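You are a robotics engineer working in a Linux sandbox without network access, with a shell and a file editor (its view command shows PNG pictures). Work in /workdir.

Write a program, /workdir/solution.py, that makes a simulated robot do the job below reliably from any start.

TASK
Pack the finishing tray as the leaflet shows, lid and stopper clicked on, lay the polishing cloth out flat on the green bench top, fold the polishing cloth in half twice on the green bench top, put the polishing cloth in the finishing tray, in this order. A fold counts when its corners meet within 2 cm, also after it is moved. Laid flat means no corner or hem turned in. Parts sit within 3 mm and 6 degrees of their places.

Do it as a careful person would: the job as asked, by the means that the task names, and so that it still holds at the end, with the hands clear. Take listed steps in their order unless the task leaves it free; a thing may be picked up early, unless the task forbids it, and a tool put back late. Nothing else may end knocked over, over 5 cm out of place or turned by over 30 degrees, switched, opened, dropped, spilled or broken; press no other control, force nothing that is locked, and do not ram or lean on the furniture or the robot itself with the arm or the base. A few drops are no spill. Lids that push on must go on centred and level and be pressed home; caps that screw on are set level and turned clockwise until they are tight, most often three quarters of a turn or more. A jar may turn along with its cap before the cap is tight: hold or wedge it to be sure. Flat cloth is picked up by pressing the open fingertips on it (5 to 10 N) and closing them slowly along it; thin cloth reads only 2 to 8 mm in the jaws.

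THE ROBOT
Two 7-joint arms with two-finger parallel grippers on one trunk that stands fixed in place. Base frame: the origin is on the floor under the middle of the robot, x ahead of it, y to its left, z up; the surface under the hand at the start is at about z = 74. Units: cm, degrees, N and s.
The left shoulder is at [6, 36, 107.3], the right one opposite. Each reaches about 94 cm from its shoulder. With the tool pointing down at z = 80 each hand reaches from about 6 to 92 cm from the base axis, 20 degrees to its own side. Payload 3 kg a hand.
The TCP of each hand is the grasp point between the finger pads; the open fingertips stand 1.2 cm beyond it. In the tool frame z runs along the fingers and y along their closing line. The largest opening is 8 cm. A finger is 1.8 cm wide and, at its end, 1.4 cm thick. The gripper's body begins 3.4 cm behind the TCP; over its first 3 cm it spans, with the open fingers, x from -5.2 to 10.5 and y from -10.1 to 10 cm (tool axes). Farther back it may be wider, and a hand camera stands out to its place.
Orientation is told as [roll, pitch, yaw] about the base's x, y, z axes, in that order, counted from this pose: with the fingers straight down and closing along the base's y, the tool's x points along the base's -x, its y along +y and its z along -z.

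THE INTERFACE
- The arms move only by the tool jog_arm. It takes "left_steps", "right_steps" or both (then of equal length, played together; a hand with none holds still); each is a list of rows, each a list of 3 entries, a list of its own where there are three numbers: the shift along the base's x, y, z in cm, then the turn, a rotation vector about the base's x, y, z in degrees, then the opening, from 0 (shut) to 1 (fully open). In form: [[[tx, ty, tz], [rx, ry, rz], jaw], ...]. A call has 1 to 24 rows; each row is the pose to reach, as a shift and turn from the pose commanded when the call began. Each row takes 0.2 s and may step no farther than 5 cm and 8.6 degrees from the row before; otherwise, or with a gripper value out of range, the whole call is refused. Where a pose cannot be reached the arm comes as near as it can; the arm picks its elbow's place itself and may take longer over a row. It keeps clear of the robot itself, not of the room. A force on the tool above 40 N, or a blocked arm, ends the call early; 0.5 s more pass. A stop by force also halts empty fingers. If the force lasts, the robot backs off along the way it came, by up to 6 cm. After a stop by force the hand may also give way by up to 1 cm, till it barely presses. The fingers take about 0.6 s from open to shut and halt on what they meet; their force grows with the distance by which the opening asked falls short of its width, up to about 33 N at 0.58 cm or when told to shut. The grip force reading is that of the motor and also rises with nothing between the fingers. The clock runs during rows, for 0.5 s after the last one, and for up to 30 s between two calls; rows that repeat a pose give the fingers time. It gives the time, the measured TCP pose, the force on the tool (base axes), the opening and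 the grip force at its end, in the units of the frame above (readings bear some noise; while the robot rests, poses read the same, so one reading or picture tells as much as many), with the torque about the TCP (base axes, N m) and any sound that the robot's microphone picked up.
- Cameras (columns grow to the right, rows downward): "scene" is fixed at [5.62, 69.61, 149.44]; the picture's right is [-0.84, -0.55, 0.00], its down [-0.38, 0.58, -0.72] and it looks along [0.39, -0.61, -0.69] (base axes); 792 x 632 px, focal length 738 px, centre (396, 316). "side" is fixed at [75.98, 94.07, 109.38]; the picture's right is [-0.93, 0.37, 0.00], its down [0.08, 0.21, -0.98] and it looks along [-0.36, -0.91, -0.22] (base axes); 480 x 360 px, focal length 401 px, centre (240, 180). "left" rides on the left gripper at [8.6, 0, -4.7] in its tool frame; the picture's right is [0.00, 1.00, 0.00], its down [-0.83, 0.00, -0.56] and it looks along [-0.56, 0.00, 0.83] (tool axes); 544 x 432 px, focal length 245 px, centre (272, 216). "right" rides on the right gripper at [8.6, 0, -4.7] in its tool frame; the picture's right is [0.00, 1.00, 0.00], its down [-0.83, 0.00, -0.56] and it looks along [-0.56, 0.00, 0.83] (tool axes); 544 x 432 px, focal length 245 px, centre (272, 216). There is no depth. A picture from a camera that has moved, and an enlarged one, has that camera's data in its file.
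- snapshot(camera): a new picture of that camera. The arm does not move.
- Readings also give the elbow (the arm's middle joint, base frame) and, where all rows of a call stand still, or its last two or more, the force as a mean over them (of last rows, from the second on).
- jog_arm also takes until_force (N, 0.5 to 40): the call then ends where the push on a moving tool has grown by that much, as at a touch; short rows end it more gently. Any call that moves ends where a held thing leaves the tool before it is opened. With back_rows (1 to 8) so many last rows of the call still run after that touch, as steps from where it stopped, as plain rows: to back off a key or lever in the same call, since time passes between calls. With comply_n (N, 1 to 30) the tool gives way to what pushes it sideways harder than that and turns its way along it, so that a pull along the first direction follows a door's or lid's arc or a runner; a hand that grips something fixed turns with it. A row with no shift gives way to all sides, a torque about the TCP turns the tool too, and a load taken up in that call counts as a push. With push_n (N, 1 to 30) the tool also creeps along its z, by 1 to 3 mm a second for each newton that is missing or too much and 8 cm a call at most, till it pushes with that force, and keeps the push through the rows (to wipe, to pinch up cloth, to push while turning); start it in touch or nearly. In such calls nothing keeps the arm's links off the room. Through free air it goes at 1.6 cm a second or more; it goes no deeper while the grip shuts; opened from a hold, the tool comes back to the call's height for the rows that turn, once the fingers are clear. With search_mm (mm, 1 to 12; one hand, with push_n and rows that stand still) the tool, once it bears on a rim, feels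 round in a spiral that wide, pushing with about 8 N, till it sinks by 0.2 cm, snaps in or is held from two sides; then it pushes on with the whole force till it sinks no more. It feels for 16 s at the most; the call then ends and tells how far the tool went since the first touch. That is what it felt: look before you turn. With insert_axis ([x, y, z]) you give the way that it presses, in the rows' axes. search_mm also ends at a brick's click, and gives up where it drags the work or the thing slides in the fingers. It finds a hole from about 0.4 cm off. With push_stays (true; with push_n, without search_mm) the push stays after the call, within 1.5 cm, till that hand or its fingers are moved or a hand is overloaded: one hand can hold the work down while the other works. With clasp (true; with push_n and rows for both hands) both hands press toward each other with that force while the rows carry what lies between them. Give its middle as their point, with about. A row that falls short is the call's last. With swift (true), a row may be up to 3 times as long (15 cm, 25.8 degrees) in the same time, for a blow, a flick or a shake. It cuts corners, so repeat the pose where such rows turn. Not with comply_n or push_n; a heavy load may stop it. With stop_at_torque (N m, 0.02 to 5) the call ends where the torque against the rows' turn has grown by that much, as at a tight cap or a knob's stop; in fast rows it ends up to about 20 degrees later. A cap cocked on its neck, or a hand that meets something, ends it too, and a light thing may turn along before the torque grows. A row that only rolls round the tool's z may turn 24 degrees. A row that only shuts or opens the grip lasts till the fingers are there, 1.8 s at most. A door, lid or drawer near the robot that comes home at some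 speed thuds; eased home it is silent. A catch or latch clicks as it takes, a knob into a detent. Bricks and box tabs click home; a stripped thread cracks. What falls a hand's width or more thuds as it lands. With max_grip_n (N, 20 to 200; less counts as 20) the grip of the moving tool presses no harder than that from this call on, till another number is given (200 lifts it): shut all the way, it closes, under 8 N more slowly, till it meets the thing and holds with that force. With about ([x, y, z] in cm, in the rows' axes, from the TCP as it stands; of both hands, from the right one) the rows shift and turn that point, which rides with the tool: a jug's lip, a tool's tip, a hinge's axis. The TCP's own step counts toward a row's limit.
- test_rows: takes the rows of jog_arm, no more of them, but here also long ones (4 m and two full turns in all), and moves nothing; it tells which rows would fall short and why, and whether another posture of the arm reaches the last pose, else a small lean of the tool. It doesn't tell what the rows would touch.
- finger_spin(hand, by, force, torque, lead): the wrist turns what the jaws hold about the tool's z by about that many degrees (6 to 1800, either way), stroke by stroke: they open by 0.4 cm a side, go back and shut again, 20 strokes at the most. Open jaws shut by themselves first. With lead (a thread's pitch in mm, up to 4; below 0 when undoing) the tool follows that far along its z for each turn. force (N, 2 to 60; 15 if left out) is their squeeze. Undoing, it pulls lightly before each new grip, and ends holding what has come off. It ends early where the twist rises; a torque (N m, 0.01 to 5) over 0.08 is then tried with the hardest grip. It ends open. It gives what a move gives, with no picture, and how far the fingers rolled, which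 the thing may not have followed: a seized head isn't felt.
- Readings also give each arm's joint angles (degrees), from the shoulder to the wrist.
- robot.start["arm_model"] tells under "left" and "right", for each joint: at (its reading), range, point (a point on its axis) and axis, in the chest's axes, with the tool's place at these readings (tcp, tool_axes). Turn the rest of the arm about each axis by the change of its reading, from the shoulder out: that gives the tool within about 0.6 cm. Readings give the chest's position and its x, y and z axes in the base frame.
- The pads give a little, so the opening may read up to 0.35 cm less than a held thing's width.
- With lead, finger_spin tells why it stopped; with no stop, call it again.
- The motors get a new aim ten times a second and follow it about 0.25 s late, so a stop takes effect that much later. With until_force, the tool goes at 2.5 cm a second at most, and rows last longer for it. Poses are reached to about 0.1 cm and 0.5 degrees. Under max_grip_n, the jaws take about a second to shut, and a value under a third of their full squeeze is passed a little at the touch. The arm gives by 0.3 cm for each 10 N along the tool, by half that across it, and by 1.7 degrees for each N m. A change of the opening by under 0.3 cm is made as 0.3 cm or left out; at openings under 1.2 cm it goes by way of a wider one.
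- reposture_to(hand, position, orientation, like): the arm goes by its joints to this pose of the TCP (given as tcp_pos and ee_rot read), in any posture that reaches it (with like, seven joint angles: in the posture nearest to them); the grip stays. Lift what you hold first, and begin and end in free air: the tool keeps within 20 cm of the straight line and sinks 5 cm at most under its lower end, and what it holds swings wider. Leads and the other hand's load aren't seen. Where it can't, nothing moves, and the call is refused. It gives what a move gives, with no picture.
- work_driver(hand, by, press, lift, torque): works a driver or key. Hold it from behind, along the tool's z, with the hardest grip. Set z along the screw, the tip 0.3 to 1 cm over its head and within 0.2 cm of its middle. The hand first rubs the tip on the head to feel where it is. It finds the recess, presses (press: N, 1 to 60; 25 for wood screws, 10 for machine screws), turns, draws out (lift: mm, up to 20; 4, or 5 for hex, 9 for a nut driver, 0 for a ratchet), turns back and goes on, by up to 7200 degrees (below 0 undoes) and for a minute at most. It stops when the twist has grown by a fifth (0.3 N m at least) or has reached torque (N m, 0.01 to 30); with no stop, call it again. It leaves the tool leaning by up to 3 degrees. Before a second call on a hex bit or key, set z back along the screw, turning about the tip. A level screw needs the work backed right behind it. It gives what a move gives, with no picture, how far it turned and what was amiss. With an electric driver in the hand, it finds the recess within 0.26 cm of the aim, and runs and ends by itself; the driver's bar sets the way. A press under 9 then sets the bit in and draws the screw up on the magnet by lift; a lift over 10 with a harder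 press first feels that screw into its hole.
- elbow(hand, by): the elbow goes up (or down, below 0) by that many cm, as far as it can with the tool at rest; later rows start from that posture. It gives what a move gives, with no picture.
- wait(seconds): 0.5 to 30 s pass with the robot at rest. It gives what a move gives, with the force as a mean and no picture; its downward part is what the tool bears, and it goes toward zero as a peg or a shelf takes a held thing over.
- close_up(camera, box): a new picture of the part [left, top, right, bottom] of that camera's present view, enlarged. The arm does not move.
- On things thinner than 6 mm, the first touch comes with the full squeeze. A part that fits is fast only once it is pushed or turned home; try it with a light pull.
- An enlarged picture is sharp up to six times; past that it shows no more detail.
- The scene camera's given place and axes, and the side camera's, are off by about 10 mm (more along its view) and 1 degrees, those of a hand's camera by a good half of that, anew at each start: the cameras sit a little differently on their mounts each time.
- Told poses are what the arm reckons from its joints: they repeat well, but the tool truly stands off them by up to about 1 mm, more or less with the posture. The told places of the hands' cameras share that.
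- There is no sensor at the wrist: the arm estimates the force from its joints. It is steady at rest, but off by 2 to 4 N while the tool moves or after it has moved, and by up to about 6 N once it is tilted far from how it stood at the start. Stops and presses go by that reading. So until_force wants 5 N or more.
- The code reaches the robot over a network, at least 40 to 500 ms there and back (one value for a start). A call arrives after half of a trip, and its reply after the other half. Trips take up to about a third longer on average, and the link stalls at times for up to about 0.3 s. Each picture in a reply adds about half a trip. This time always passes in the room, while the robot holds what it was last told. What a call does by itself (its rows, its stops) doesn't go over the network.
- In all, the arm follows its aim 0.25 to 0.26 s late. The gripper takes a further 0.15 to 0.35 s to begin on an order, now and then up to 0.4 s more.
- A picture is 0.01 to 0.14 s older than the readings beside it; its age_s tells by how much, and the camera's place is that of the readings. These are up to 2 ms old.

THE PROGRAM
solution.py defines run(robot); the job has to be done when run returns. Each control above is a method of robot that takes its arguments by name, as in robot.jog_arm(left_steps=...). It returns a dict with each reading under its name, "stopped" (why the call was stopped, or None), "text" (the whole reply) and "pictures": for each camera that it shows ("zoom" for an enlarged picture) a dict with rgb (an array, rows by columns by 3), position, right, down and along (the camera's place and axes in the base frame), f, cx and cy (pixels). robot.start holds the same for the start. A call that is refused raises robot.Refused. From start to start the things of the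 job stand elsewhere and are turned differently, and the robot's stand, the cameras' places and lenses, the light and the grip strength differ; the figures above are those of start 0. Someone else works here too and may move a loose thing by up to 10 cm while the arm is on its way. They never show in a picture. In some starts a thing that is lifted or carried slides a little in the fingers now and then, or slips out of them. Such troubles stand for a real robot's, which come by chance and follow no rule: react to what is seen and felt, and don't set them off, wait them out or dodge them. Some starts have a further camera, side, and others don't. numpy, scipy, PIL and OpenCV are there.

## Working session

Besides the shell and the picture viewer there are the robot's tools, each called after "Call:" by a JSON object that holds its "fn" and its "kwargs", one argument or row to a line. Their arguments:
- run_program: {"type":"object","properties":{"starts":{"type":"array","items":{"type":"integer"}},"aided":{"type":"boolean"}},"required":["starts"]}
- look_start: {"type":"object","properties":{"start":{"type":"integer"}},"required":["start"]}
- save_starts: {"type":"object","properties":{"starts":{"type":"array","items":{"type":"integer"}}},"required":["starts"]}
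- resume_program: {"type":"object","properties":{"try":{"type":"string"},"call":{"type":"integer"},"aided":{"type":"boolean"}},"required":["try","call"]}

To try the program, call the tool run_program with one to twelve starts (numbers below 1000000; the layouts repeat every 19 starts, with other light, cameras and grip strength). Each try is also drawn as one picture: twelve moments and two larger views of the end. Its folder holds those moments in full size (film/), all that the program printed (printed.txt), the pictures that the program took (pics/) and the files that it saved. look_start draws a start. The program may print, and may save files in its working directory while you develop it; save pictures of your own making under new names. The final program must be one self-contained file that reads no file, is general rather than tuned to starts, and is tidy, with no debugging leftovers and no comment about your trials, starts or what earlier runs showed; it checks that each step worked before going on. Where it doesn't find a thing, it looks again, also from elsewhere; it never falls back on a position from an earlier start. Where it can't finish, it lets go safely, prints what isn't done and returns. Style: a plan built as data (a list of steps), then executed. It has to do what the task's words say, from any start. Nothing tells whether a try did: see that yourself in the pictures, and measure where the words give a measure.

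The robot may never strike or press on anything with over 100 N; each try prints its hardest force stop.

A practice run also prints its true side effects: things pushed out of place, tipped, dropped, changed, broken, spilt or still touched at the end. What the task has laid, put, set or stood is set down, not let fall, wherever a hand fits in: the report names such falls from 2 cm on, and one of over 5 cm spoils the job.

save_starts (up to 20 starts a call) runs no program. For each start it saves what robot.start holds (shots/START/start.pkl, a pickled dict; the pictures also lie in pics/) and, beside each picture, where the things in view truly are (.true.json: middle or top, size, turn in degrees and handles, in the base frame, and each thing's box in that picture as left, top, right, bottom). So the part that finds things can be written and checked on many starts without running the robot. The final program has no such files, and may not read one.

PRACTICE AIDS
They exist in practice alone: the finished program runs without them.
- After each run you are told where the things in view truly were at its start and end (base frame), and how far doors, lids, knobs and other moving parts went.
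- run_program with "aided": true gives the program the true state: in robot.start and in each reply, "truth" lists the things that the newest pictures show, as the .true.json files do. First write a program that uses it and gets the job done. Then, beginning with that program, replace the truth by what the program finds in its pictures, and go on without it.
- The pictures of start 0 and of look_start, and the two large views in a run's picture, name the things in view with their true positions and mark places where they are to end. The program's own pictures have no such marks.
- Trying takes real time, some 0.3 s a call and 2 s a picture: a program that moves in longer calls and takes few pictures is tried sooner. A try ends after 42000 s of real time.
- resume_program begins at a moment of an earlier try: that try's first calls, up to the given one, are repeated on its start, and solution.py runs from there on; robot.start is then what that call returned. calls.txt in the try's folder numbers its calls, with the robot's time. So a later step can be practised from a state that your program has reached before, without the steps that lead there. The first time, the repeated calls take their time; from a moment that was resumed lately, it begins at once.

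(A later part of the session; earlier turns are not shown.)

```bash
cd /workdir && cat src/g_sheet.py; cat exp/common.py; cat exp/f1.py exp/c2.py; cat brief.sh show.sh
```

```text
# ---------------------------------------------------------------- the cloth's shape

CLOTH_SIDE = 33.3
SPACING = 0.25
LOW = 0.65
CORNERS = np.array([[-1.0, -1.0], [1.0, -1.0], [1.0, 1.0], [-1.0, 1.0]])


def smoothed(image, sigma):
    return cv2.GaussianBlur(image, (0, 0), sigma)


def cloth_pixels(view):
    """Masks of the cloth, with its deep folds and sheen, and of all that is cloth or bench."""
    masks, brush = colours(view), np.ones((7, 7), np.uint8)
    cloth = masks["yellow"] | (cv2.morphologyEx(masks["yellow"].astype(np.uint8), cv2.MORPH_CLOSE, brush) > 0) & ~masks["green"]
    either = cv2.morphologyEx((cloth | masks["green"]).astype(np.uint8), cv2.MORPH_CLOSE, brush)
    return cloth.astype(np.float32), (cv2.erode(either, brush) * clear_of_fingers(view)).astype(np.float32)


def relief(views, usable, grid):
    """The height over the bench at which the views agree best on the mottle, for each cell."""
    greys = [np.log(view.rgb[..., :2].astype(np.float32).mean(-1) + 8) for view in views]
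    heights, scores = np.arange(-0.5, 4.0, 0.1), []
    for height in heights:
        points, details = grid.points(BENCH_Z + height), []
        for view, grey, mask in zip(views, greys, usable):
            layers = view.sample(np.dstack([grey * mask, mask]), points)
            fine, coarse = smoothed(layers, 1.0), smoothed(layers, 4.0)
            detail = (fine[..., 0] / (fine[..., 1] + 1e-4) - coarse[..., 0] / (coarse[..., 1] + 1e-4)) * layers[..., 1]
            details.append(detail / np.sqrt(smoothed(detail ** 2, 5.0) + 1e-5))
        scores.append(smoothed(sum(details) ** 2 - sum(detail ** 2 for detail in details), 5.0))
    return heights[np.argmax(scores, 0)]


def extent(points):
    """The sides of the smallest rectangle round these points: the one nearer to the base's x, then the other."""
    _, sides, angle = cv2.minAreaRect(np.asarray(points, np.float32))
    return np.array(sides if abs(wrap(angle, 180)) < 45 else sides[::-1])


@dataclass(eq=False)
class Anchor:
    """A point of the edge to lift the cloth by, and how much it looks like a corner and like a hem (0 to 1)."""
    point: np.ndarray
    inward: np.ndarray
    angle: float
    corner: float
    hem: float


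class Outline:
    """The cloth's edge on the bench, anticlockwise from above, and its height, from several views."""

    def __init__(self, views, site):
        grid = Grid(site.bench[0] - 4, site.bench[1] + 4, 0.125)
        points = grid.points(BENCH_Z + 0.1)
        cloth, usable = zip(*map(cloth_pixels, views))
        seen = np.array([view.sample(clear_of_fingers(view).astype(np.float32), points) > 0.99 for view in views])
        hits = np.array([view.sample(mask, points) > 0.5 for view, mask in zip(views, cloth)]) & seen
        common = ndimage.binary_opening((hits == seen).all(0) & seen.any(0), np.ones((3, 3)))
        common &= np.all((points[..., :2] > site.bench[0] - 2) & (points[..., :2] < site.bench[1] + 2), -1)
        labels, _ = ndimage.label(common)
        sizes = np.bincount(labels[site.open_bench(points) & common], minlength=1)
        if sizes.max() * grid.cell ** 2 < 60:
            raise Trouble("the cloth is not in sight")
        mask = ndimage.binary_fill_holes(labels == sizes.argmax())
        self.area = mask.sum() * grid.cell ** 2
        self.openness = self.area / CLOTH_SIDE ** 2
        self.centre = grid.world(np.argwhere(mask).mean(0))
        loop = max(cv2.findContours(mask.astype(np.uint8), cv2.RETR_EXTERNAL, cv2.CHAIN_APPROX_NONE)[0], key=len)
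        loop = ndimage.gaussian_filter1d(grid.world(loop[:, 0, ::-1]), 1.5, 0, mode="wrap")
        loop = loop if cv2.contourArea(loop.astype(np.float32), True) > 0 else loop[::-1]
        loop = np.vstack([loop, loop[:1]])
        run = np.r_[0, np.cumsum(np.linalg.norm(np.diff(loop, axis=0), axis=1))]
        self.edge = np.column_stack([np.interp(np.arange(0, run[-1], SPACING), run, loop[:, k]) for k in (0, 1)])

        self.grid = Grid(self.edge.min(0) - 5, self.edge.max(0) + 5, 0.15)
        cells = self.grid.points(BENCH_Z)
        depth = (ndimage.distance_transform_edt(mask) - ndimage.distance_transform_edt(~mask)) * grid.cell
        self.depths = ndimage.map_coordinates(depth, np.moveaxis(grid.cells(cells), -1, 0), order=1, mode="nearest")
        self.heights = relief(views, usable, self.grid)
        self.heights -= np.median(self.heights[(self.depths < -2.5) & site.open_bench(cells, 2.0)])
        inward = across(self.ahead(0.5) - self.ahead(-0.5))
        self.raised = np.maximum(self.height(self.edge + 0.2 * inward), self.height(self.edge + 1.2 * inward) - 0.2)
        self.raised[~site.open_bench(self.edge, -0.3)] = 2 * LOW
        self.overhang = site.bench[0][0] + 0.3 - self.quad()[:, 0]

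    def read(self, layer, xy):
        return ndimage.map_coordinates(layer, np.moveaxis(self.grid.cells(xy), -1, 0), order=1, mode="nearest")

    def height(self, xy):
        return self.read(self.heights, xy)

    def depth(self, xy):
        """How far inside the edge these points lie."""
        return self.read(self.depths, xy)

    def ahead(self, cm):
        return np.roll(self.edge, -int(round(cm / SPACING)), 0)

    def angles(self, near=0.75, far=3.5):
        """The inner angle at each point of the edge, in degrees."""
        onward, back = self.ahead(far) - self.ahead(near), self.ahead(-far) - self.ahead(-near)
        return (bearing(back.T) - bearing(onward.T)) % 360

    def tips(self, widest):
        """Indices of the edge's convex points."""
        sharp = self.angles(0.0, 2.0)
        return np.flatnonzero((sharp == ndimage.minimum_filter1d(sharp, 21, mode="wrap")) & (sharp < widest))

    def corners(self):
        """Points that look like the cloth's own corners, as {index: likeness from 0 to 1}."""
        angles = self.angles()
        raised = ndimage.uniform_filter1d(self.raised, 25, mode="wrap")
        return {i: np.exp(-0.5 * ((angles[i] - 88) / 17) ** 2) / (1 + (raised[i] / LOW) ** 4) for i in self.tips(125.0)}

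    def hems(self):
        """The first and last index of each straight stretch of the edge that lies flat, longest first."""
        count = len(self.edge)
        loop, lifted = np.vstack([self.edge] * 2), np.tile(self.raised > LOW, 2)
        runs = []
        for first in np.flatnonzero(~lifted[:count]):
            points = loop[first:first + int(1.1 * CLOTH_SIDE / SPACING)] - loop[first]
            chords = points / (np.linalg.norm(points, axis=1, keepdims=True) + 1e-9)
            steps = np.arange(len(points))
            bow = np.abs(np.tril(across(chords) @ points.T)).max(1)
            share = np.cumsum(lifted[first + steps]) / (steps + 1)
            fits = (bow < 0.45 + 0.03 * steps * SPACING) & (share < 0.25) & ~lifted[first + steps]
            runs.append((first, first + steps[fits].max()))
        hems, taken = [], np.zeros(count, bool)
        for first, last in sorted(runs, key=lambda run: -np.linalg.norm(loop[run[1]] - loop[run[0]])):
            covered = np.arange(first, last) % count
            if len(covered) * SPACING > 6 and taken[covered].mean() < 0.3:
                taken[covered] = True
                hems.append((first, last % count))
        return hems

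    def anchors(self):
        """The corners, the ends of the hems and the other tips of the edge."""
        corners, angles, found = self.corners(), self.angles(), []
        flat = ndimage.uniform_filter1d((self.raised < LOW).astype(float), 17, mode="wrap")
        inward = across(self.ahead(3.0) - self.ahead(-3.0))
        likely = sorted((i for i in corners if corners[i] > 0.3), key=corners.get, reverse=True)
        for i in [*likely, *np.ravel(self.hems()), *self.tips(150.0)]:
            if all(np.linalg.norm(self.edge[i] - other.point) > 2.5 for other in found):
                found.append(Anchor(self.edge[i], unit(inward[i]), angles[i], corners.get(i, 0.0), min(2 * flat[i], 1.0)))
        return found

    def promise(self, first, second):
        """The share of the cloth that should lie open after it has been lifted by these two anchors."""
        span, both = np.linalg.norm(second.point - first.point), first.corner * second.corner
        gaps = np.linalg.norm(np.linspace(first.point, second.point, 20)[:, None] - self.edge, axis=-1)
        along_hem = np.mean((gaps.min(1) < 1.8) & (self.raised[gaps.argmin(1)] < LOW))
        along_edge = np.mean(gaps.min(1) < 1.8)
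        by_chord = 0.22 + 0.006 * min(span, 36.0) + 0.05 * (first.hem + second.hem)
        if span > CLOTH_SIDE + 2:
            return by_chord - 0.02 * max(span - 38.0, 0.0)
        by_hem = 0.33 + 0.016 * span
        by_corners = 0.6 + 0.2 * along_edge * (span > CLOTH_SIDE - 5)
        gain = max(min(1.25 * along_hem, 1.0) ** 2 * (by_hem - by_chord), both * (by_corners - by_chord))
        return by_chord + gain + 0.04 * (first.corner + second.corner)

    def quad(self):
        """The four points of the edge that enclose the most: near right, far right, far left, near left."""
        picks = [int(np.argmax(self.edge @ heading(a))) for a in (225, 315, 45, 135)]
        for k in list(range(4)) * 3:
            before, after = self.edge[picks[k - 1]], self.edge[picks[(k + 1) % 4]]
            picks[k] = int(np.argmax(self.edge @ across(before - after)))
        first = int(np.argmax((self.edge[picks] - self.centre) @ heading(225)))
        return self.edge[np.roll(picks, -first)]

    def rim(self, start, way):
        """Where the edge crosses the ray from this point inside."""
        offsets = self.edge - start
        return self.edge[np.argmin(np.abs(offsets @ across(way)) + 100 * (offsets @ way < 0))]

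    def slack(self):
        """How far the worst of the four corners is from that of the taut square."""
        quad = self.quad()
        quad -= quad.mean(0)
        ideal = CORNERS * CLOTH_SIDE / 2
        spin = np.degrees(np.arctan2(np.sum(across(ideal) * quad), np.sum(ideal * quad)))
        return np.linalg.norm(quad - ideal @ turn(UP, spin)[:2, :2].T, axis=1).max()

    def lying_out(self):
        """For each point of the quad, whether it is one of the cloth's corners and rests on the bench."""
        angles, quad = self.angles(0.5, 2.5), self.quad()
        sharp = self.edge[[i for i in self.tips(125.0) if 55 < angles[i] < 108]]
        low = (self.height(quad + 0.02 * (self.centre - quad)) < LOW + 0.1) & (self.overhang < 0)
        return low & [np.linalg.norm(sharp - corner, axis=1).min(initial=9) < 1.0 for corner in quad]

    def frame(self):
        """The corners of the smallest rectangle round the cloth, in the order of the quad."""
        box = cv2.boxPoints(cv2.minAreaRect(self.edge.astype(np.float32))).astype(float)
        return box[np.linalg.norm(self.quad()[:, None] - box, axis=-1).argmin(1)]

    def is_open(self):
        """Whether only waves and small ears keep the cloth from lying flat; a short side without waves is doubled."""
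        quad, out = self.quad(), self.lying_out()
        for k in np.flatnonzero(out & np.roll(out, 1)):
            side = np.linspace(quad[k - 1], quad[k], 60) * 0.9 + self.centre * 0.1
            if np.linalg.norm(quad[k] - quad[k - 1]) < CLOTH_SIDE - 2 and self.height(side).max() < LOW + 0.2:
                return False
        out |= self.overhang > 0
        return self.openness > 0.82 and out.sum() > 1 and (out | (np.linalg.norm(self.frame() - quad, axis=1) < 4.5)).all()

    def is_flat(self):
        return self.openness > 0.965 and self.slack() < 0.9 and self.overhang.max() < 1.0


import pickle, time, os, traceback
np.set_printoptions(precision=2, suppress=True, linewidth=200)
def truth(rig, name):
    for t in getattr(rig, "last_truth", [])[::-1]:
        if t["name"] == name and "centre" in t: return {k: v for k, v in t.items() if k not in ("name", "box", "size", "corners")}
_call = Rig.call
def _logged(self, name, **a):
    t0 = time.time()
    r = _call(self, name, **a)
    self.n = getattr(self, "n", 0) + 1
    if "truth" in r:
        old = getattr(self, "last_truth", list(self.robot.start.get("truth", [])))
        self.last_truth = list({(t["name"], "top" in t): t for t in old + r["truth"]}.values())
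    if name not in ("snapshot", "close_up", "test_rows"):
        hs = [h for h in HANDS if h + "_steps" in a or a.get("hand") == h] or HANDS
        extra = {k[:25]: v for k, v in r.items() if not k.startswith(("left", "right", "chest", "stop")) and k not in ("text", "truth", "pictures", "time_s")}
        log("#%d %s t=%.0f (%.0fs)" % (self.n, name.replace("jog_arm", ""), r.get("time_s", 0), time.time() - t0),
              *["%s %s %s w%.2f F%s e%.0f" % (h[0], r[h + "_tcp_pos"], [round(v) for v in r[h + "_ee_rot"]], r[h + "_grip_width"], r[h + "_wrist_force"], lean(self, h)) for h in hs],
              (r["stopped"] or "").replace("the force on the tool changed by as much as", "TOUCH")[:75], extra or "")
    return r
Rig.call = _logged
def lean(rig, h):
    wrist = rig.pos(h) - 20.7 * rig.axes(h)[:, 2] - SHOULDER[h]
    return SIDE[h] * (np.array(rig.state[h + "_elbow"]) - SHOULDER[h])[:2] @ across(unit(wrist[:2]))
def dump(name, obj):
    pickle.dump(obj, open(name + ".pkl", "wb"))
def raw(view):
    return dict(rgb=view.rgb, f=view.f, cx=view.centre[0] + .5, cy=view.centre[1] + .5, position=view.told_pos,
                right=view.told_axes[:, 0], down=view.told_axes[:, 1], along=view.told_axes[:, 2])
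_logf = open("log.txt", "a")
def log(*a):
    print(*a, file=_logf, flush=True)
def save_site(site):
    rig = site.rig
    dump("site", dict(corr=rig.correction, gain=rig.gain, bench=site.bench, leaflet=site.leaflet, tray=(site.tray.foot, site.tray.yaw), n=rig.n, lens=rig.lens, side="side" in rig.robot.start["pictures"]))
def resume(robot, folder, packed=PARTS):
    S = pickle.load(open("/workdir/runs/%s/site.pkl" % folder, "rb"))
    r = robot.wait(seconds=0.5)
    L = {h: (v["f"], v["centre"]) if isinstance(v, dict) else v for h, v in S["lens"].items()}
    r["pictures"] = {h: dict(f=L[h][0], cx=L[h][1][0], cy=L[h][1][1]) for h in HANDS}
    if S.get("side", True): r["pictures"]["side"] = None
    robot.start = r
    rig = Rig(robot); rig.last_truth = r.get("truth", []); rig.n = 1
    for h in HANDS:
        if rig.width(h) < 1.5: rig.jaw[h] = 0.0
    rig.correction, rig.gain = S["corr"], S["gain"]
    site = Workplace(rig); site.bench, site.leaflet, site.tray = S["bench"], S["leaflet"], Place(*S["tray"])
    pk = Packer(site); pk.packed = list(packed)
    for p in packed: site.places[p] = pk.home(p)
    dump("site", S)
    return rig, site, pk
def shot(rig, im):
    rig.shots = getattr(rig, "shots", 0) + 1
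    cv2.imwrite("shot_%02d.png" % rig.shots, im[:, :, ::-1])
def picture(view, o, t, tag):
    g = Grid(o.centre - 26, o.centre + 26, 0.1); im = view.sample(view.rgb, g.points(74.1)).copy()
    P = lambda p: tuple(int(v) for v in g.cells(p)[::-1])
    for p, r in zip(o.edge, o.raised): cv2.circle(im, P(p), 1, (0, 255, 255) if r < LOW else (255, 0, 255), -1)
    for an in o.anchors(): cv2.circle(im, P(an.point - 0.8 * an.inward), int(3 + 4 * an.corner), (0, 255, 0) if an.hem > .5 else (255, 255, 255), -1)
    if t:
        for k, p in enumerate(t["own_corners"]):
            cv2.circle(im, P(np.array(p)), 7, (255, 0, 0), 2 if p[2] < 74.4 else -1)
        tag += " %.2f" % t["lies_open"]
    cv2.putText(im, tag + " A%.2f" % o.openness, (5, 26), 0, 0.9, (255, 255, 255), 2)
    return im
def draw(rig, view, o, tag):
    shot(rig, picture(view, o, truth(rig, "polishing cloth"), tag)); rig.marked = rig.shots
def cloth_line(rig, tag):
    t = truth(rig, "polishing cloth")
    if t is None: return log("CLOTH #%d" % rig.n, tag)
    C = np.array(t["own_corners"]); D = sorted(np.linalg.norm(a - b) for i, a in enumerate(C) for b in C[:i])
    log("CLOTH #%d" % rig.n, tag, " ".join("%.1f,%.1f,%.1f" % (c[0], c[1], c[2] - 74) for c in C), "| pairs %.1f %.1f" % tuple(D[:2]) if D[-1] > 15 else "| spread %.1f" % D[-1], "top %.1f open %.2f" % (t["top_z"] - 74, t["lies_open"]))
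_tag = [""]
def tag(t): _tag[0] = t; log("move", t)
def note(rig, views, o):
    tag = _tag[0]; _tag[0] = ""
    rig.looks = getattr(rig, "looks", 0) + 1
    q = o.quad(); cloth_line(rig, "look%d %s A%.2f slack %.1f ext %s" % (rig.looks, tag, o.openness, o.slack(), extent(o.edge).round(1)))
    dump("look_%02d" % rig.looks, dict(views=[(raw(v), rig.correction[h]) for v, h in zip(views, HANDS * 2)], truth=truth(rig, "polishing cloth"), tag=tag))
    draw(rig, views[0], o, "%d %s" % (rig.looks, tag)); rig.last_o = o
def mark(rig, poses):
    poses = {h: (p.position, p.axes) for h, p in poses.items()}
    log("poses", [(h, np.round(p, 1), round(yaw_of(h, a)), np.round(a[:, 2], 2)) for h, (p, a) in poses.items()])
    if not hasattr(rig, "last_o"): return
    f = "shot_%02d.png" % rig.marked; im = cv2.imread(f); g = Grid(rig.last_o.centre - 26, rig.last_o.centre + 26, 0.1)
    for p, a in poses.values():
        ends = [tuple(int(v) for v in g.cells(p + s * 2.3 * a[:, 1])[::-1]) for s in (1, -1)]
        cv2.line(im, *ends, (255, 0, 0), 4)
    cv2.imwrite(f, im)
def variant():
    f = "/workdir/variant.txt"; k = int(open(f).read()); open(f, "w").write(str(k + 1)); return k
def keep(rig, view, point, tag=""):
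    g = Grid(point[:2] - 20.8, point[:2] + 20.8, 0.08); im = view.sample(view.rgb, g.points(point[2]))[:521, :521].copy(); t = truth(rig, "polishing cloth")
    for k, p in enumerate(t["own_corners"] if t else []):
        q = g.cells(np.array(p)); cv2.circle(im, (int(q[1]), int(q[0])), 6, (255, 0, 0), 2)
    cloth_line(rig, tag); rig.trays = getattr(rig, "trays", 0) + 1
    dump("tray_%02d" % rig.trays, dict(view=(raw(view), rig.correction["right"]), truth=t))
    cv2.putText(im, tag, (5, 28), 0, 0.9, (255, 255, 255), 2)
    shot(rig, im)
def rel(rig, tag, cam=None, picture=False):
    if not getattr(rig, "last_truth", None): return
    view = rig.look(cam or ("side" if "side" in rig.robot.start["pictures"] else "scene"))
    cloth_line(rig, tag)
def in_hand(pk, tag):
    rig = pk.rig; h = pk.grasp.hand
    if not getattr(rig, "last_truth", None): return
    t = truth(rig, pk.part.name)
    mid = pk.offset + pk.attitude[:, 2] * pk.part.height / 2
    log("inhand", tag, pk.part.name, ((np.array(t["centre"]) - rig.pos(h)) @ rig.axes(h) - mid).round(2), "tilt", t["tilt"], "w", rig.width(h))
def pack_all(site, pk, parts=PARTS):
    for part in parts:
        for _ in range(4):
            try:
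                pk.pack(part); break
            except Trouble as e:
                print(e); log("TROUBLE", e)
                try: pk.put_aside()
                except Trouble as e2: log("TROUBLE2", e2)
        else: return False
    return True
def zoom(rig, point, tag, cam="scene", half=18):
    v = rig.look(cam); c = v.project(point); r = half * v.f / np.linalg.norm(v.pos - point)
    box = [int(x) for x in (c[0] - r, c[1] - r * .8, c[0] + r, c[1] + r * .8)]
    im = rig.call("close_up", camera=cam, box=box)["pictures"]["zoom"]["rgb"]
    im = cv2.resize(im, (521, 521), interpolation=cv2.INTER_AREA); cv2.putText(im, tag, (5, 28), 0, 0.9, (255, 255, 255), 2); shot(rig, im)
ROUNDS = 8
def run(robot):
    rig = Rig(robot); rig.last_truth = robot.start.get("truth", [])
    site = Workplace(rig); plan = make_plan(site)
    for s in plan[6:]: s.tries = 2
    try:
        left = execute(robot, plan[:6]); save_site(site); log("PACKED", not left, rig.n)
        if not left: left = execute(robot, plan[6:])
        site.lift_hands(); print("undone", [s.goal for s in left])
    except Exception as e:
        print(traceback.format_exc()[-600:]); log("FAILED", repr(e))
import dataclasses
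ROUNDS = 10
def run(robot):
    global FIRST_FOLD, SECOND_FOLD
    V = eval(open("/workdir/variants.txt").read()); folder, first, *v = V[variant() % len(V)]; log("variant", v)
    if v: FIRST_FOLD, SECOND_FOLD = dataclasses.replace(FIRST_FOLD, **v[0]), dataclasses.replace(SECOND_FOLD, **v[1]); globals().update(*v[2:])
    rig, site, pk = resume(robot, folder)
    plan = make_plan(site); ch = plan[6].let_go.__self__; ch.tolerance = 2.0
    for s in plan[6:]: s.tries = 1
    try:
        if first > 6: ch.where = ch.middle; ch.look()
        left = execute(robot, plan[first:])
        site.lift_hands(); print("undone", [s.goal for s in left])
    except Exception as e:
        print(traceback.format_exc()[-600:]); log("FAILED", repr(e))
#!/bin/bash
# usage: brief.sh N -> short story of the newest N runs
cd /workdir; for r in $(ls runs | tail -$1); do echo "== $r"; python3 - runs/$r/log.txt <<'PY'
import sys,re
out=[]
for l in open(sys.argv[1]):
    l=l.strip()
    m=re.match(r'CLOTH #(\d+) look(\d+) (.*?) ?A([\d.]+) slack ([\d.]+)',l)
    if m:
        t=m.group(3); x=re.search(r'\| (pairs \S+ \S+|spread \S+)',l)
        out.append('%s%s %s%s'%(m.group(2)+':',re.sub(r' -?\d\d$','',t),m.group(4)[1:] if m.group(4)<'1' else m.group(4),' '+x.group(1) if x and 'fold' in t else '')); n=m.group(1)
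    elif l.startswith('CLOTH') and 'tray' in l: x=re.search(r'\| (pairs \S+ \S+|spread \S+)',l); out.append('tray '+(x.group(1) if x else ''))
    elif l.startswith('size'): out.append(l[l.index('excess'):])
    elif l.startswith(('TROUBLE','FAILED','PACKED')): out.append('\n  '+l[:110]+'\n  ')
    elif l.startswith('DONE') and 'cloth' in l: out.append('<%s #%s>'%(l.split()[1].upper(),n))
    elif 'passed its limit' in l: out.append('!!%s %sN'%(l.split()[0],re.search(r'limit at (\d*)',l).group(1)))
print(' | '.join(out))
PY
done
#!/bin/bash
# usage: show.sh N COLS WIDTH [regex] -> cloth lines and sheet of the newest N runs
cd /workdir; R=$(ls runs | tail -$1); for r in $R; do echo "== $r"; grep -E "${4:-CLOTH|^variant|^pinch|limit|FAILED|TROUBLE}" runs/$r/log.txt | cut -c1-190; done; python3 sheet.py $2 $3 $R
```

```bash
cd /workdir && cat src/f_pack.py; ls; ls tries 2>/dev/null | tail -20
```

```text
# ---------------------------------------------------------------- packing the tray

HOVER = 9.0
STAND_OFF = 4.0
ERECTING_PITCH = 40.0
CARRY_GAP = 1.4


@dataclass
class Grasp:
    """A way to take a part and the tilt to set it down in; it is ready if the part can go straight into the tray."""
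    cost: float
    hand: str
    position: np.ndarray
    axes: np.ndarray
    width: float
    tilt: float
    ready: bool


def hover_pose(top, axes):
    """A pose from which the camera sees this point well, clear of the fingers and what they hold."""
    return at(top[:2] - STAND_OFF * unit(axes[:2, 0]), max(top[2] + HOVER, 85.5)), axes


def top_of(part, place):
    return at(place.point(z=part.height / 2), body_points(part, place)[:, 2].max())


def grips(hand, part, place):
    """(yaw, pitch, position, width, tilt to set down in) for each way in which the fingers fit the part as it is."""
    around = bearing(place.foot - SHOULDER[hand]) + np.arange(-170, 171, 10)
    if place.tilt == 0:
        width, height = part.grip
        return [(yaw, pitch, place.foot + UP * (height + np.sin(np.radians(abs(pitch)))), width, 0)
                for pitch in (0, 15, -15, 30, -30) for yaw in (around if part.round else (place.yaw, place.yaw + 180))]
    width, head = part.head[0], place.point(z=part.head[1])
    if place.tilt == 180:
        return [(yaw, pitch, head + UP * 1.0, width, -100 if pitch < -20 else 180) for yaw in around for pitch in (-25, 0, 20)]
    if part is TIN:
        return [(place.yaw + 180, -10, head + UP * 0.5, width, 35)] + [
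            (place.yaw + side, pitch, head + UP * 1.0, part.height, 90) for side in (90, -90) for pitch in (15, -15)]
    erecting = (place.yaw, ERECTING_PITCH, head - 0.55 * tool(place.yaw, ERECTING_PITCH)[:, 2], width, 0)
    body = (head, width) if part is STOPPER else (place.point(z=3.4), part.grip[0])
    return [erecting] + [(place.yaw + flip, pitch, body[0] + UP * 0.3, body[1], place.tilt)
                         for flip in (0, 180) for pitch in (0, 15)]


def grasps(hand, part, place, obstacles):
    """The hand's possible grasps of the part, best first."""
    top, found = top_of(part, place), []
    obstacles = obstacles[np.linalg.norm(obstacles[:, :2] - top[:2], axis=1) < 30]
    for yaw, pitch, position, width, tilt in grips(hand, part, place):
        axes = tool(yaw, pitch)
        hover = hover_pose(top, axes)
        ready = hand == "right" and (pitch == place.tilt == 0 or part is STOPPER and pitch == ERECTING_PITCH)
        if not (reachable(hand, position, axes) and reachable(hand, *hover)):
            continue
        gap = min(clearance(obstacles, position, axes, width + 2.0), clearance(obstacles, *hover, FULL_OPEN))
        if gap > 0.2:
            lean = -1.5 if pitch == ERECTING_PITCH else abs(pitch) / 10
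            swivel = abs(wrap(yaw - 0.7 * bearing(place.foot - SHOULDER[hand]))) / 60
            cost = swivel + lean + 3 * max(0, 2.0 - gap) + 3 * (not ready) + 6 * (tilt == 180)
            found.append(Grasp(cost, hand, position, axes, width, tilt, ready))
    return sorted(found, key=lambda grasp: grasp.cost)


class Packer:
    """Moves the kit's parts from the bench into the tray."""

    def __init__(self, site):
        self.site, self.rig = site, site.rig
        self.packed, self.tried, self.clicked = [], set(), set()
        self.part = self.grasp = self.offset = self.attitude = self.imprint = None

    def find(self, part, misses):
        """Look over the whole bench again, and from elsewhere if need be; a spot missed twice is ruled out."""
        site = self.site
        ruled_out = [(part, a) for k, a in enumerate(misses) if any(np.linalg.norm(a - b) < 2.0 for b in misses[:k])]
        for apart, z in ((27.0, 112.0), (17.0, 104.0), (38.0, 106.0)):
            site.map_things(site.overview(apart, z), [p for p in PARTS if p not in self.packed], ruled_out)
            if part in site.places:
                return
        raise Trouble(f"the {part.name} is not in sight")

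    def options(self, part):
        """The possible grasps, best first; if there are none, those that brush the top of the heaped cloth."""
        site = self.site
        for give in (0.0, 2.5):
            obstacles = site.obstacles(part, give)
            found = [grasp for h in HANDS for grasp in grasps(h, part, site.places[part], obstacles)]
            if found:
                break
        return sorted(found, key=lambda grasp: grasp.cost)

    def make_room(self, part):
        """Move the loose part that stands nearest to this one to a free spot."""
        places = self.site.places
        gaps = {other: np.linalg.norm(places[other].foot - places[part].foot) for other in places
                if other is not part and other not in self.packed and self.options(other)}
        if min(gaps.values(), default=np.inf) > 18:
            raise Trouble(f"no hand fits round the {part.name}")
        self.pick_up(min(gaps, key=gaps.get))
        self.relay()

    def measure(self, hand, part, guess):
        """The part's exact place from the hand's present pose, or None if it is not near the guess."""
        middle = guess.point(z=part.height / 2)
        view = self.rig.close_look(hand, middle, max(part.radius, part.height / 2) + 4.5)
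        return recognise(view, part, self.site.ground(middle))

    def pick_up(self, part):
        """Find the part and take it with the hand that suits it best."""
        rig, site, misses = self.rig, self.site, []
        for _ in range(9):
            if part not in site.places:
                self.find(part, misses)
            options = self.options(part)
            if not options:
                self.make_room(part)
                continue
            aim = options[0]
            site.park(OTHER[aim.hand])
            site.travel(aim.hand, *hover_pose(top_of(part, site.places[part]), aim.axes), jaw=1.0)
            guess = site.places.pop(part)
            place = self.measure(aim.hand, part, guess)
            log("measured", part.name, place, truth(rig, part.name))
            if place is None:
                misses.append(guess.foot[:2])
                continue
            site.places[part] = place
            options = self.options(part)
            near = [g for g in options if g.hand == aim.hand and g.cost < options[0].cost + 1.5
                    and angle_between(g.axes, rig.axes(g.hand)) < 25]
            if near and self.take(part, site.places.pop(part), near[0]):
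                return
        raise Trouble(f"the {part.name} could not be picked up")

    def fetch(self, part):
        """Get the part into the right hand, by way of a better spot on the bench where that is needed."""
        for _ in range(5):
            self.pick_up(part)
            if self.grasp.ready:
                return
            self.relay()
        raise Trouble(f"the {part.name} could not be stood up")

    def take(self, part, place, grasp):
        """Close the fingers on the part; False if it has been moved meanwhile or was missed."""
        rig, hand = self.rig, grasp.hand
        opening = min(1.0, (grasp.width + 2.0) / FULL_OPEN)
        above = at(grasp.position, top_of(part, place)[2] + tip_height(grasp.axes) + 1.5)
        rig.follow({hand: [(at(above, rig.pos(hand)[2]), grasp.axes, opening), (above, None, None)]}, step=3.0)
        view = rig.close_look(hand, place.point(z=part.height / 2), max(part.radius, part.height / 2) + 3.0)
        again = refine(view, part.outlines, place, 0.7)
        if (again.score > 0.13 and np.linalg.norm(again.foot - place.foot) < 0.45
                and not rig.move(hand, grasp.position, grasp.axes, step=0.5, until_force=9.0)["stopped"]):
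            rig.follow({hand: [(None, None, (grasp.width + 0.3) / FULL_OPEN), (None, None, 0.0)]})
            axes = rig.axes(hand)
            yaw = yaw_of(hand, axes)
            quarters = round(wrap(place.yaw - yaw) / 90) if place.tilt % 180 else 0
            self.part, self.grasp = part, grasp
            self.offset = (place.foot - rig.pos(hand)) @ axes * [1, 0, 1]
            self.attitude = axes.T @ Place(place.foot, yaw + 90 * quarters, place.tilt).axes
            if self.holding():
                view = rig.look(hand)
                inside = silhouette(view, part.hull, place)
                self.imprint = inside, edge_grain(view)[inside]
                in_hand(self, "taken")
                return True
            rig.move(hand, jaw=opening)
        self.part = None
        rig.move(hand, above + UP * HOVER)
        return False

    def holding(self):
        return abs(self.rig.width(self.grasp.hand) - self.grasp.width + 0.1) < 0.45

    def has_slid(self):
        """Whether the load's edges no longer lie where the hand's camera saw them when it was gripped."""
        inside, before = self.imprint
        now = edge_grain(self.rig.look(self.grasp.hand))[inside]
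        match = np.vdot(before, now).real / (np.linalg.norm(before) * np.linalg.norm(now))
        log("match", self.part.name, round(match, 2))
        in_hand(self, "held")
        return match < 0.4

    def tool_pose(self, place):
        """The tool pose that puts the held part in this place."""
        axes = place.axes @ self.attitude.T
        return place.foot - axes @ self.offset, axes

    def route(self, position, axes, aside):
        """Poses that carry the load there on a bent line, each as low as the things beneath it allow."""
        rig, hand = self.rig, self.grasp.hand
        start, clutter, obstacles = rig.pos(hand), self.site.clutter(), self.site.obstacles()
        way, load = position[:2] - start[:2], self.offset + self.part.hull @ self.attitude.T
        poses, heights = [], []
        for share in np.linspace(0, 1, int(np.linalg.norm(way) / 2.5) + 6):
            xy = start[:2] + share * way + aside * np.sin(np.pi * share) * across(unit(way))
            now = between(hand, rig.axes(hand), axes, share)
            hang = max(-(load @ now[2]).min(), tip_height(now), -hand_points(np.zeros(3), now)[:, 2].min())
            beneath = np.linalg.norm(clutter[:, :2] - xy, axis=1) < np.linalg.norm(load @ now[:2].T, axis=1).max() + 1.5
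            z = clutter[beneath, 2].max(initial=BENCH_Z) + CARRY_GAP + hang
            near = obstacles[np.linalg.norm(obstacles[:, :2] - xy, axis=1) < 30]
            while z < 112 and clearance(near, at(xy, z), now, self.grasp.width) < 1.2:
                z += 0.8
            poses.append((xy, now))
            heights.append(z)
        heights = np.array(heights)
        heights[-1] = max(heights[-1], position[2])
        steps = np.abs(np.subtract.outer(*[np.arange(len(heights))] * 2))
        heights = (heights - 3.5 * np.maximum(steps - 1, 0)).max(1)
        return [(at(xy, z), now, None) for (xy, now), z in zip(poses, heights)]

    def carry(self, position, axes):
        """Carry the held part there by the way that keeps it lowest over the bench."""
        rig, hand = self.rig, self.grasp.hand

        def cost(aside, path):
            points = np.array([pose[0] for pose in path])
            overhang = np.maximum(self.site.bench[0][0] + 7 - points[:, 0], 0)
            awkward = [not reachable(hand, *pose[:2]) for pose in path]
            return points[:, 2].mean() + abs(aside) / 12 + 2 * overhang.mean() + 10 * np.mean(awkward)

        routes = [(aside, self.route(position, axes, aside)) for aside in (0, 6, -6, 12, -12)]
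        path = min(routes, key=lambda route: cost(*route))[1]
        rig.follow({hand: path + [(position, axes, None)]}, step=3.0)
        if self.holding() and np.linalg.norm(rig.pos(hand) - position) > 1.5:
            self.site.recover(hand, position, axes)
        if not self.holding():
            raise Trouble(f"the {self.part.name} left the fingers")

    def touch_down(self, hand, position, axes):
        """Lower the hand gently to the first touch, at most a little past this pose; how far above it that was."""
        self.rig.move(hand, position - UP * 1.3, axes, step=0.3, until_force=6.0)
        return self.rig.pos(hand)[2] - position[2]

    def let_go(self):
        rig, hand = self.rig, self.grasp.hand
        rig.move(hand, jaw=(self.grasp.width + 1.4) / FULL_OPEN)
        rig.move(hand, rig.pos(hand) + UP * HOVER, step=2.0)
        self.part = None

    def relay(self):
        """Set the held part down on a free spot, in an attitude nearer to the one that the right hand needs."""
        site, part, hand, tilt = self.site, self.part, self.grasp.hand, self.grasp.tilt
        points = site.obstacles()
        wish = np.array([np.clip(site.leaflet[:, 0].min() - 17, 40.0, 48.0), max(site.tray.foot[1] + 30, -4.0)])
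        spots = np.array([wish + (dx, dy) for dx in np.arange(-10, 11, 2.0) for dy in np.arange(-10, 25, 2.0)])
        spots = spots[site.open_bench(spots, 6.0)]
        room = np.array([np.linalg.norm(points[:, :2] - xy, axis=1).min() for xy in spots])
        for xy in spots[np.argsort(np.linalg.norm(spots - wish, axis=1) + 6 * np.maximum(0, 12.5 - room))][:40]:
            for yaw in (-20, 20, -60, -100, 60, -160, 160, 100):
                place = resting(part, at(xy, BENCH_Z), yaw, tilt)
                position, axes = self.tool_pose(place)
                rise = max(0.0, BENCH_Z + 0.2 - hand_points(position, axes)[:, 2].min())
                after = resting(part, at(xy, BENCH_Z), yaw + 180 * (tilt < 0), 90 if tilt < 0 else 0 if tilt < 45 else tilt)
                if (rise < 1.5 and reachable(hand, position, axes)
                        and clearance(points, position, axes, self.grasp.width + 1.4) > 1.0
                        and any(g.ready or after.tilt for g in grasps("right", part, after, points)[:1])):
                    self.carry(position + UP * (rise + CARRY_GAP), axes)
                    self.touch_down(hand, position + UP * (rise + 1.3 * (rise > 0)), axes)
                    self.let_go()
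                    site.places[part] = after
                    return
        raise Trouble(f"there is no room to set the {part.name} down")

    def home(self, part):
        """Where the leaflet shows the part."""
        if part in CAP_SEATS:
            base, rise = CAP_SEATS[part]
            return Place(self.site.places[base].foot + UP * rise, self.site.tray.yaw)
        tray = self.site.tray
        return Place(tray.point(POCKETS[part], POCKET_FLOOR), tray.yaw + (0.0 if part.round else 90.0))

    def inspect(self, part):
        """Look down on the part's place, measuring the tray and what is packed in it; the enlarged picture."""
        rig, site = self.rig, self.site
        top = self.home(CAP_SEATS.get(part, [part])[0]).foot
        top[2] = self.home(part).foot[2] + part.height
        site.travel("right", *hover_pose(top, tool(site.tray.yaw)), jaw=1.0, height=max(top[2] + HOVER, rig.pos("right")[2], 91.0))
        site.tray = refine(rig.look("right"), TRAY_OUTLINES[1:], site.tray, 0.8, 1.0)
        log("tray", site.tray)
        for packed in self.packed:
            site.places[packed] = self.home(packed)
        return rig.close_look("right", self.home(part).point(z=part.height / 2), part.radius + 4.0)

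    def sighted(self, part, view):
        """Whether the picture shows the part in its place; its exact place is then noted."""
        home = self.home(part)
        seen = refine(view, part.outlines, home, 0.6)
        share = painted_share(view, part, seen)
        log("sighted", part.name, np.round(seen.foot - home.foot, 2), round(seen.score, 2), round(share, 2), truth(self.rig, part.name))
        if seen.score < 0.24 or share < 0.6 or np.linalg.norm(seen.foot - home.foot) > 0.45:
            return False
        if part is BLOCK and not self.feel_top(part, home, back_off=True):
            return False
        self.site.places[part] = seen
        return True

    def feel_top(self, part, home, back_off=False):
        """Whether the shut fingertips meet the part's top at the height that it has in its place."""
        rig, axes = self.rig, tool(home.yaw)
        position = home.point(z=part.height + TIP)
        rig.follow({"right": [(position + UP * 7, axes, 0.0)] + [(position + UP * 1.8, axes, 0.0)] * 2}, step=2.0)
        early = self.touch_down("right", position, axes)
        log("felt", part.name, round(early, 2))
        if back_off:
            rig.move("right", position + UP * 7)
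        return abs(early) < 0.9

    def insert(self, part, home):
        """Lower the held part into its pocket, or on to its base, and let go of it."""
        rig = self.rig
        base, rise = CAP_SEATS.get(part, (None, POCKET_FLOOR))
        depth = (base.height if base else TRAY_HEIGHT) - rise
        position, axes = self.tool_pose(home)
        self.carry(position + UP * (depth + CARRY_GAP), axes)
        if self.has_slid():
            self.offset = self.offset - 1.2 * UP @ axes
            if base:
                raise Trouble(f"the {part.name} slid in the fingers")
        for _ in range(3):
            rig.move("right", position + UP * (depth + 0.5), axes, step=1.0, until_force=8.0)
            if np.linalg.norm((rig.pos("right") - position)[:2]) < 0.06:
                break
        if self.touch_down("right", position, axes) > depth / 2:
            self.push(12.0, search_mm=5, insert_axis=[0, 0, -1])
        log(part.name, "short", round(rig.pos("right")[2] - position[2], 2), rig.heard)
        if not -1.0 < rig.pos("right")[2] - position[2] < depth / 2:
            rig.move("right", rig.pos("right") + UP * 2.5)
            raise Trouble(f"the {part.name} does not go into its place")
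        self.let_go()

    def push(self, force, **search):
        still = [[[0, 0, 0], [0, 0, 0], self.rig.jaw["right"]]] * 8
        self.rig.call("jog_arm", right_steps=still, push_n=force, **search)

    def press_home(self, part, home):
        """Press on the middle of the cap with the shut fingertips until it clicks."""
        rig = self.rig
        if self.feel_top(part, home):
            for force in (18.0, 30.0):
                if "snap" not in rig.heard:
                    self.push(force)
        log(part.name, "pressed", rig.heard)
        rig.move("right", rig.pos("right") + UP * 4)

    def pack(self, part):
        """Put the part where the leaflet shows it, and click it on if it is a cap."""
        rig, site = self.rig, self.site
        site.view_tray()
        view = self.inspect(part)
        if part in CAP_SEATS:
            base = CAP_SEATS[part][0]
            site.places[base] = refine(view, base.outlines, site.places[base], 0.4)
        home, rig.heard = self.home(part), ""
        if part not in self.tried or not self.sighted(part, view):
            self.tried.add(part)
            self.fetch(part)
            rig.heard = ""
            self.insert(part, home)
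        if part in CAP_SEATS and "snap" not in rig.heard:
            self.press_home(part, home)
        if "snap" in rig.heard:
            self.clicked.add(part)
        if not self.sighted(part, self.inspect(part)):
            raise Trouble(f"the {part.name} does not sit in its place")
        if part in CAP_SEATS and part not in self.clicked:
            raise Trouble(f"the {part.name} has not clicked on")
        self.packed.append(part)

    def put_aside(self):
        """After a failed step, set down what the hand may still hold: on a free spot, or else where it is."""
        try:
            if self.part is not None and self.holding():
                self.relay()
        finally:
            if self.part is not None and self.holding():
                hand = self.grasp.hand
                self.touch_down(hand, at(self.rig.pos(hand), BENCH_Z + 3), self.rig.axes(hand))
                self.let_go()
            self.part = None
__pycache__
brief.sh
build.sh
crop.py
dev.py
ed.py
exp
folder.txt
last.sh
lg.sh
pics
runs
sheet.py
shots
show.sh
solution.py
src
src_old1
src_old2
src_old3
src_old4
src_old5
src_old6
start0
t1.py
t10.py
t11.py
t12.py
t13.py
t14.py
t15.py
t2.py
t3.py
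t4.py
t5.py
t6.py
t7.py
t8.py
t9.py
v
variant.txt
variants.txt
```

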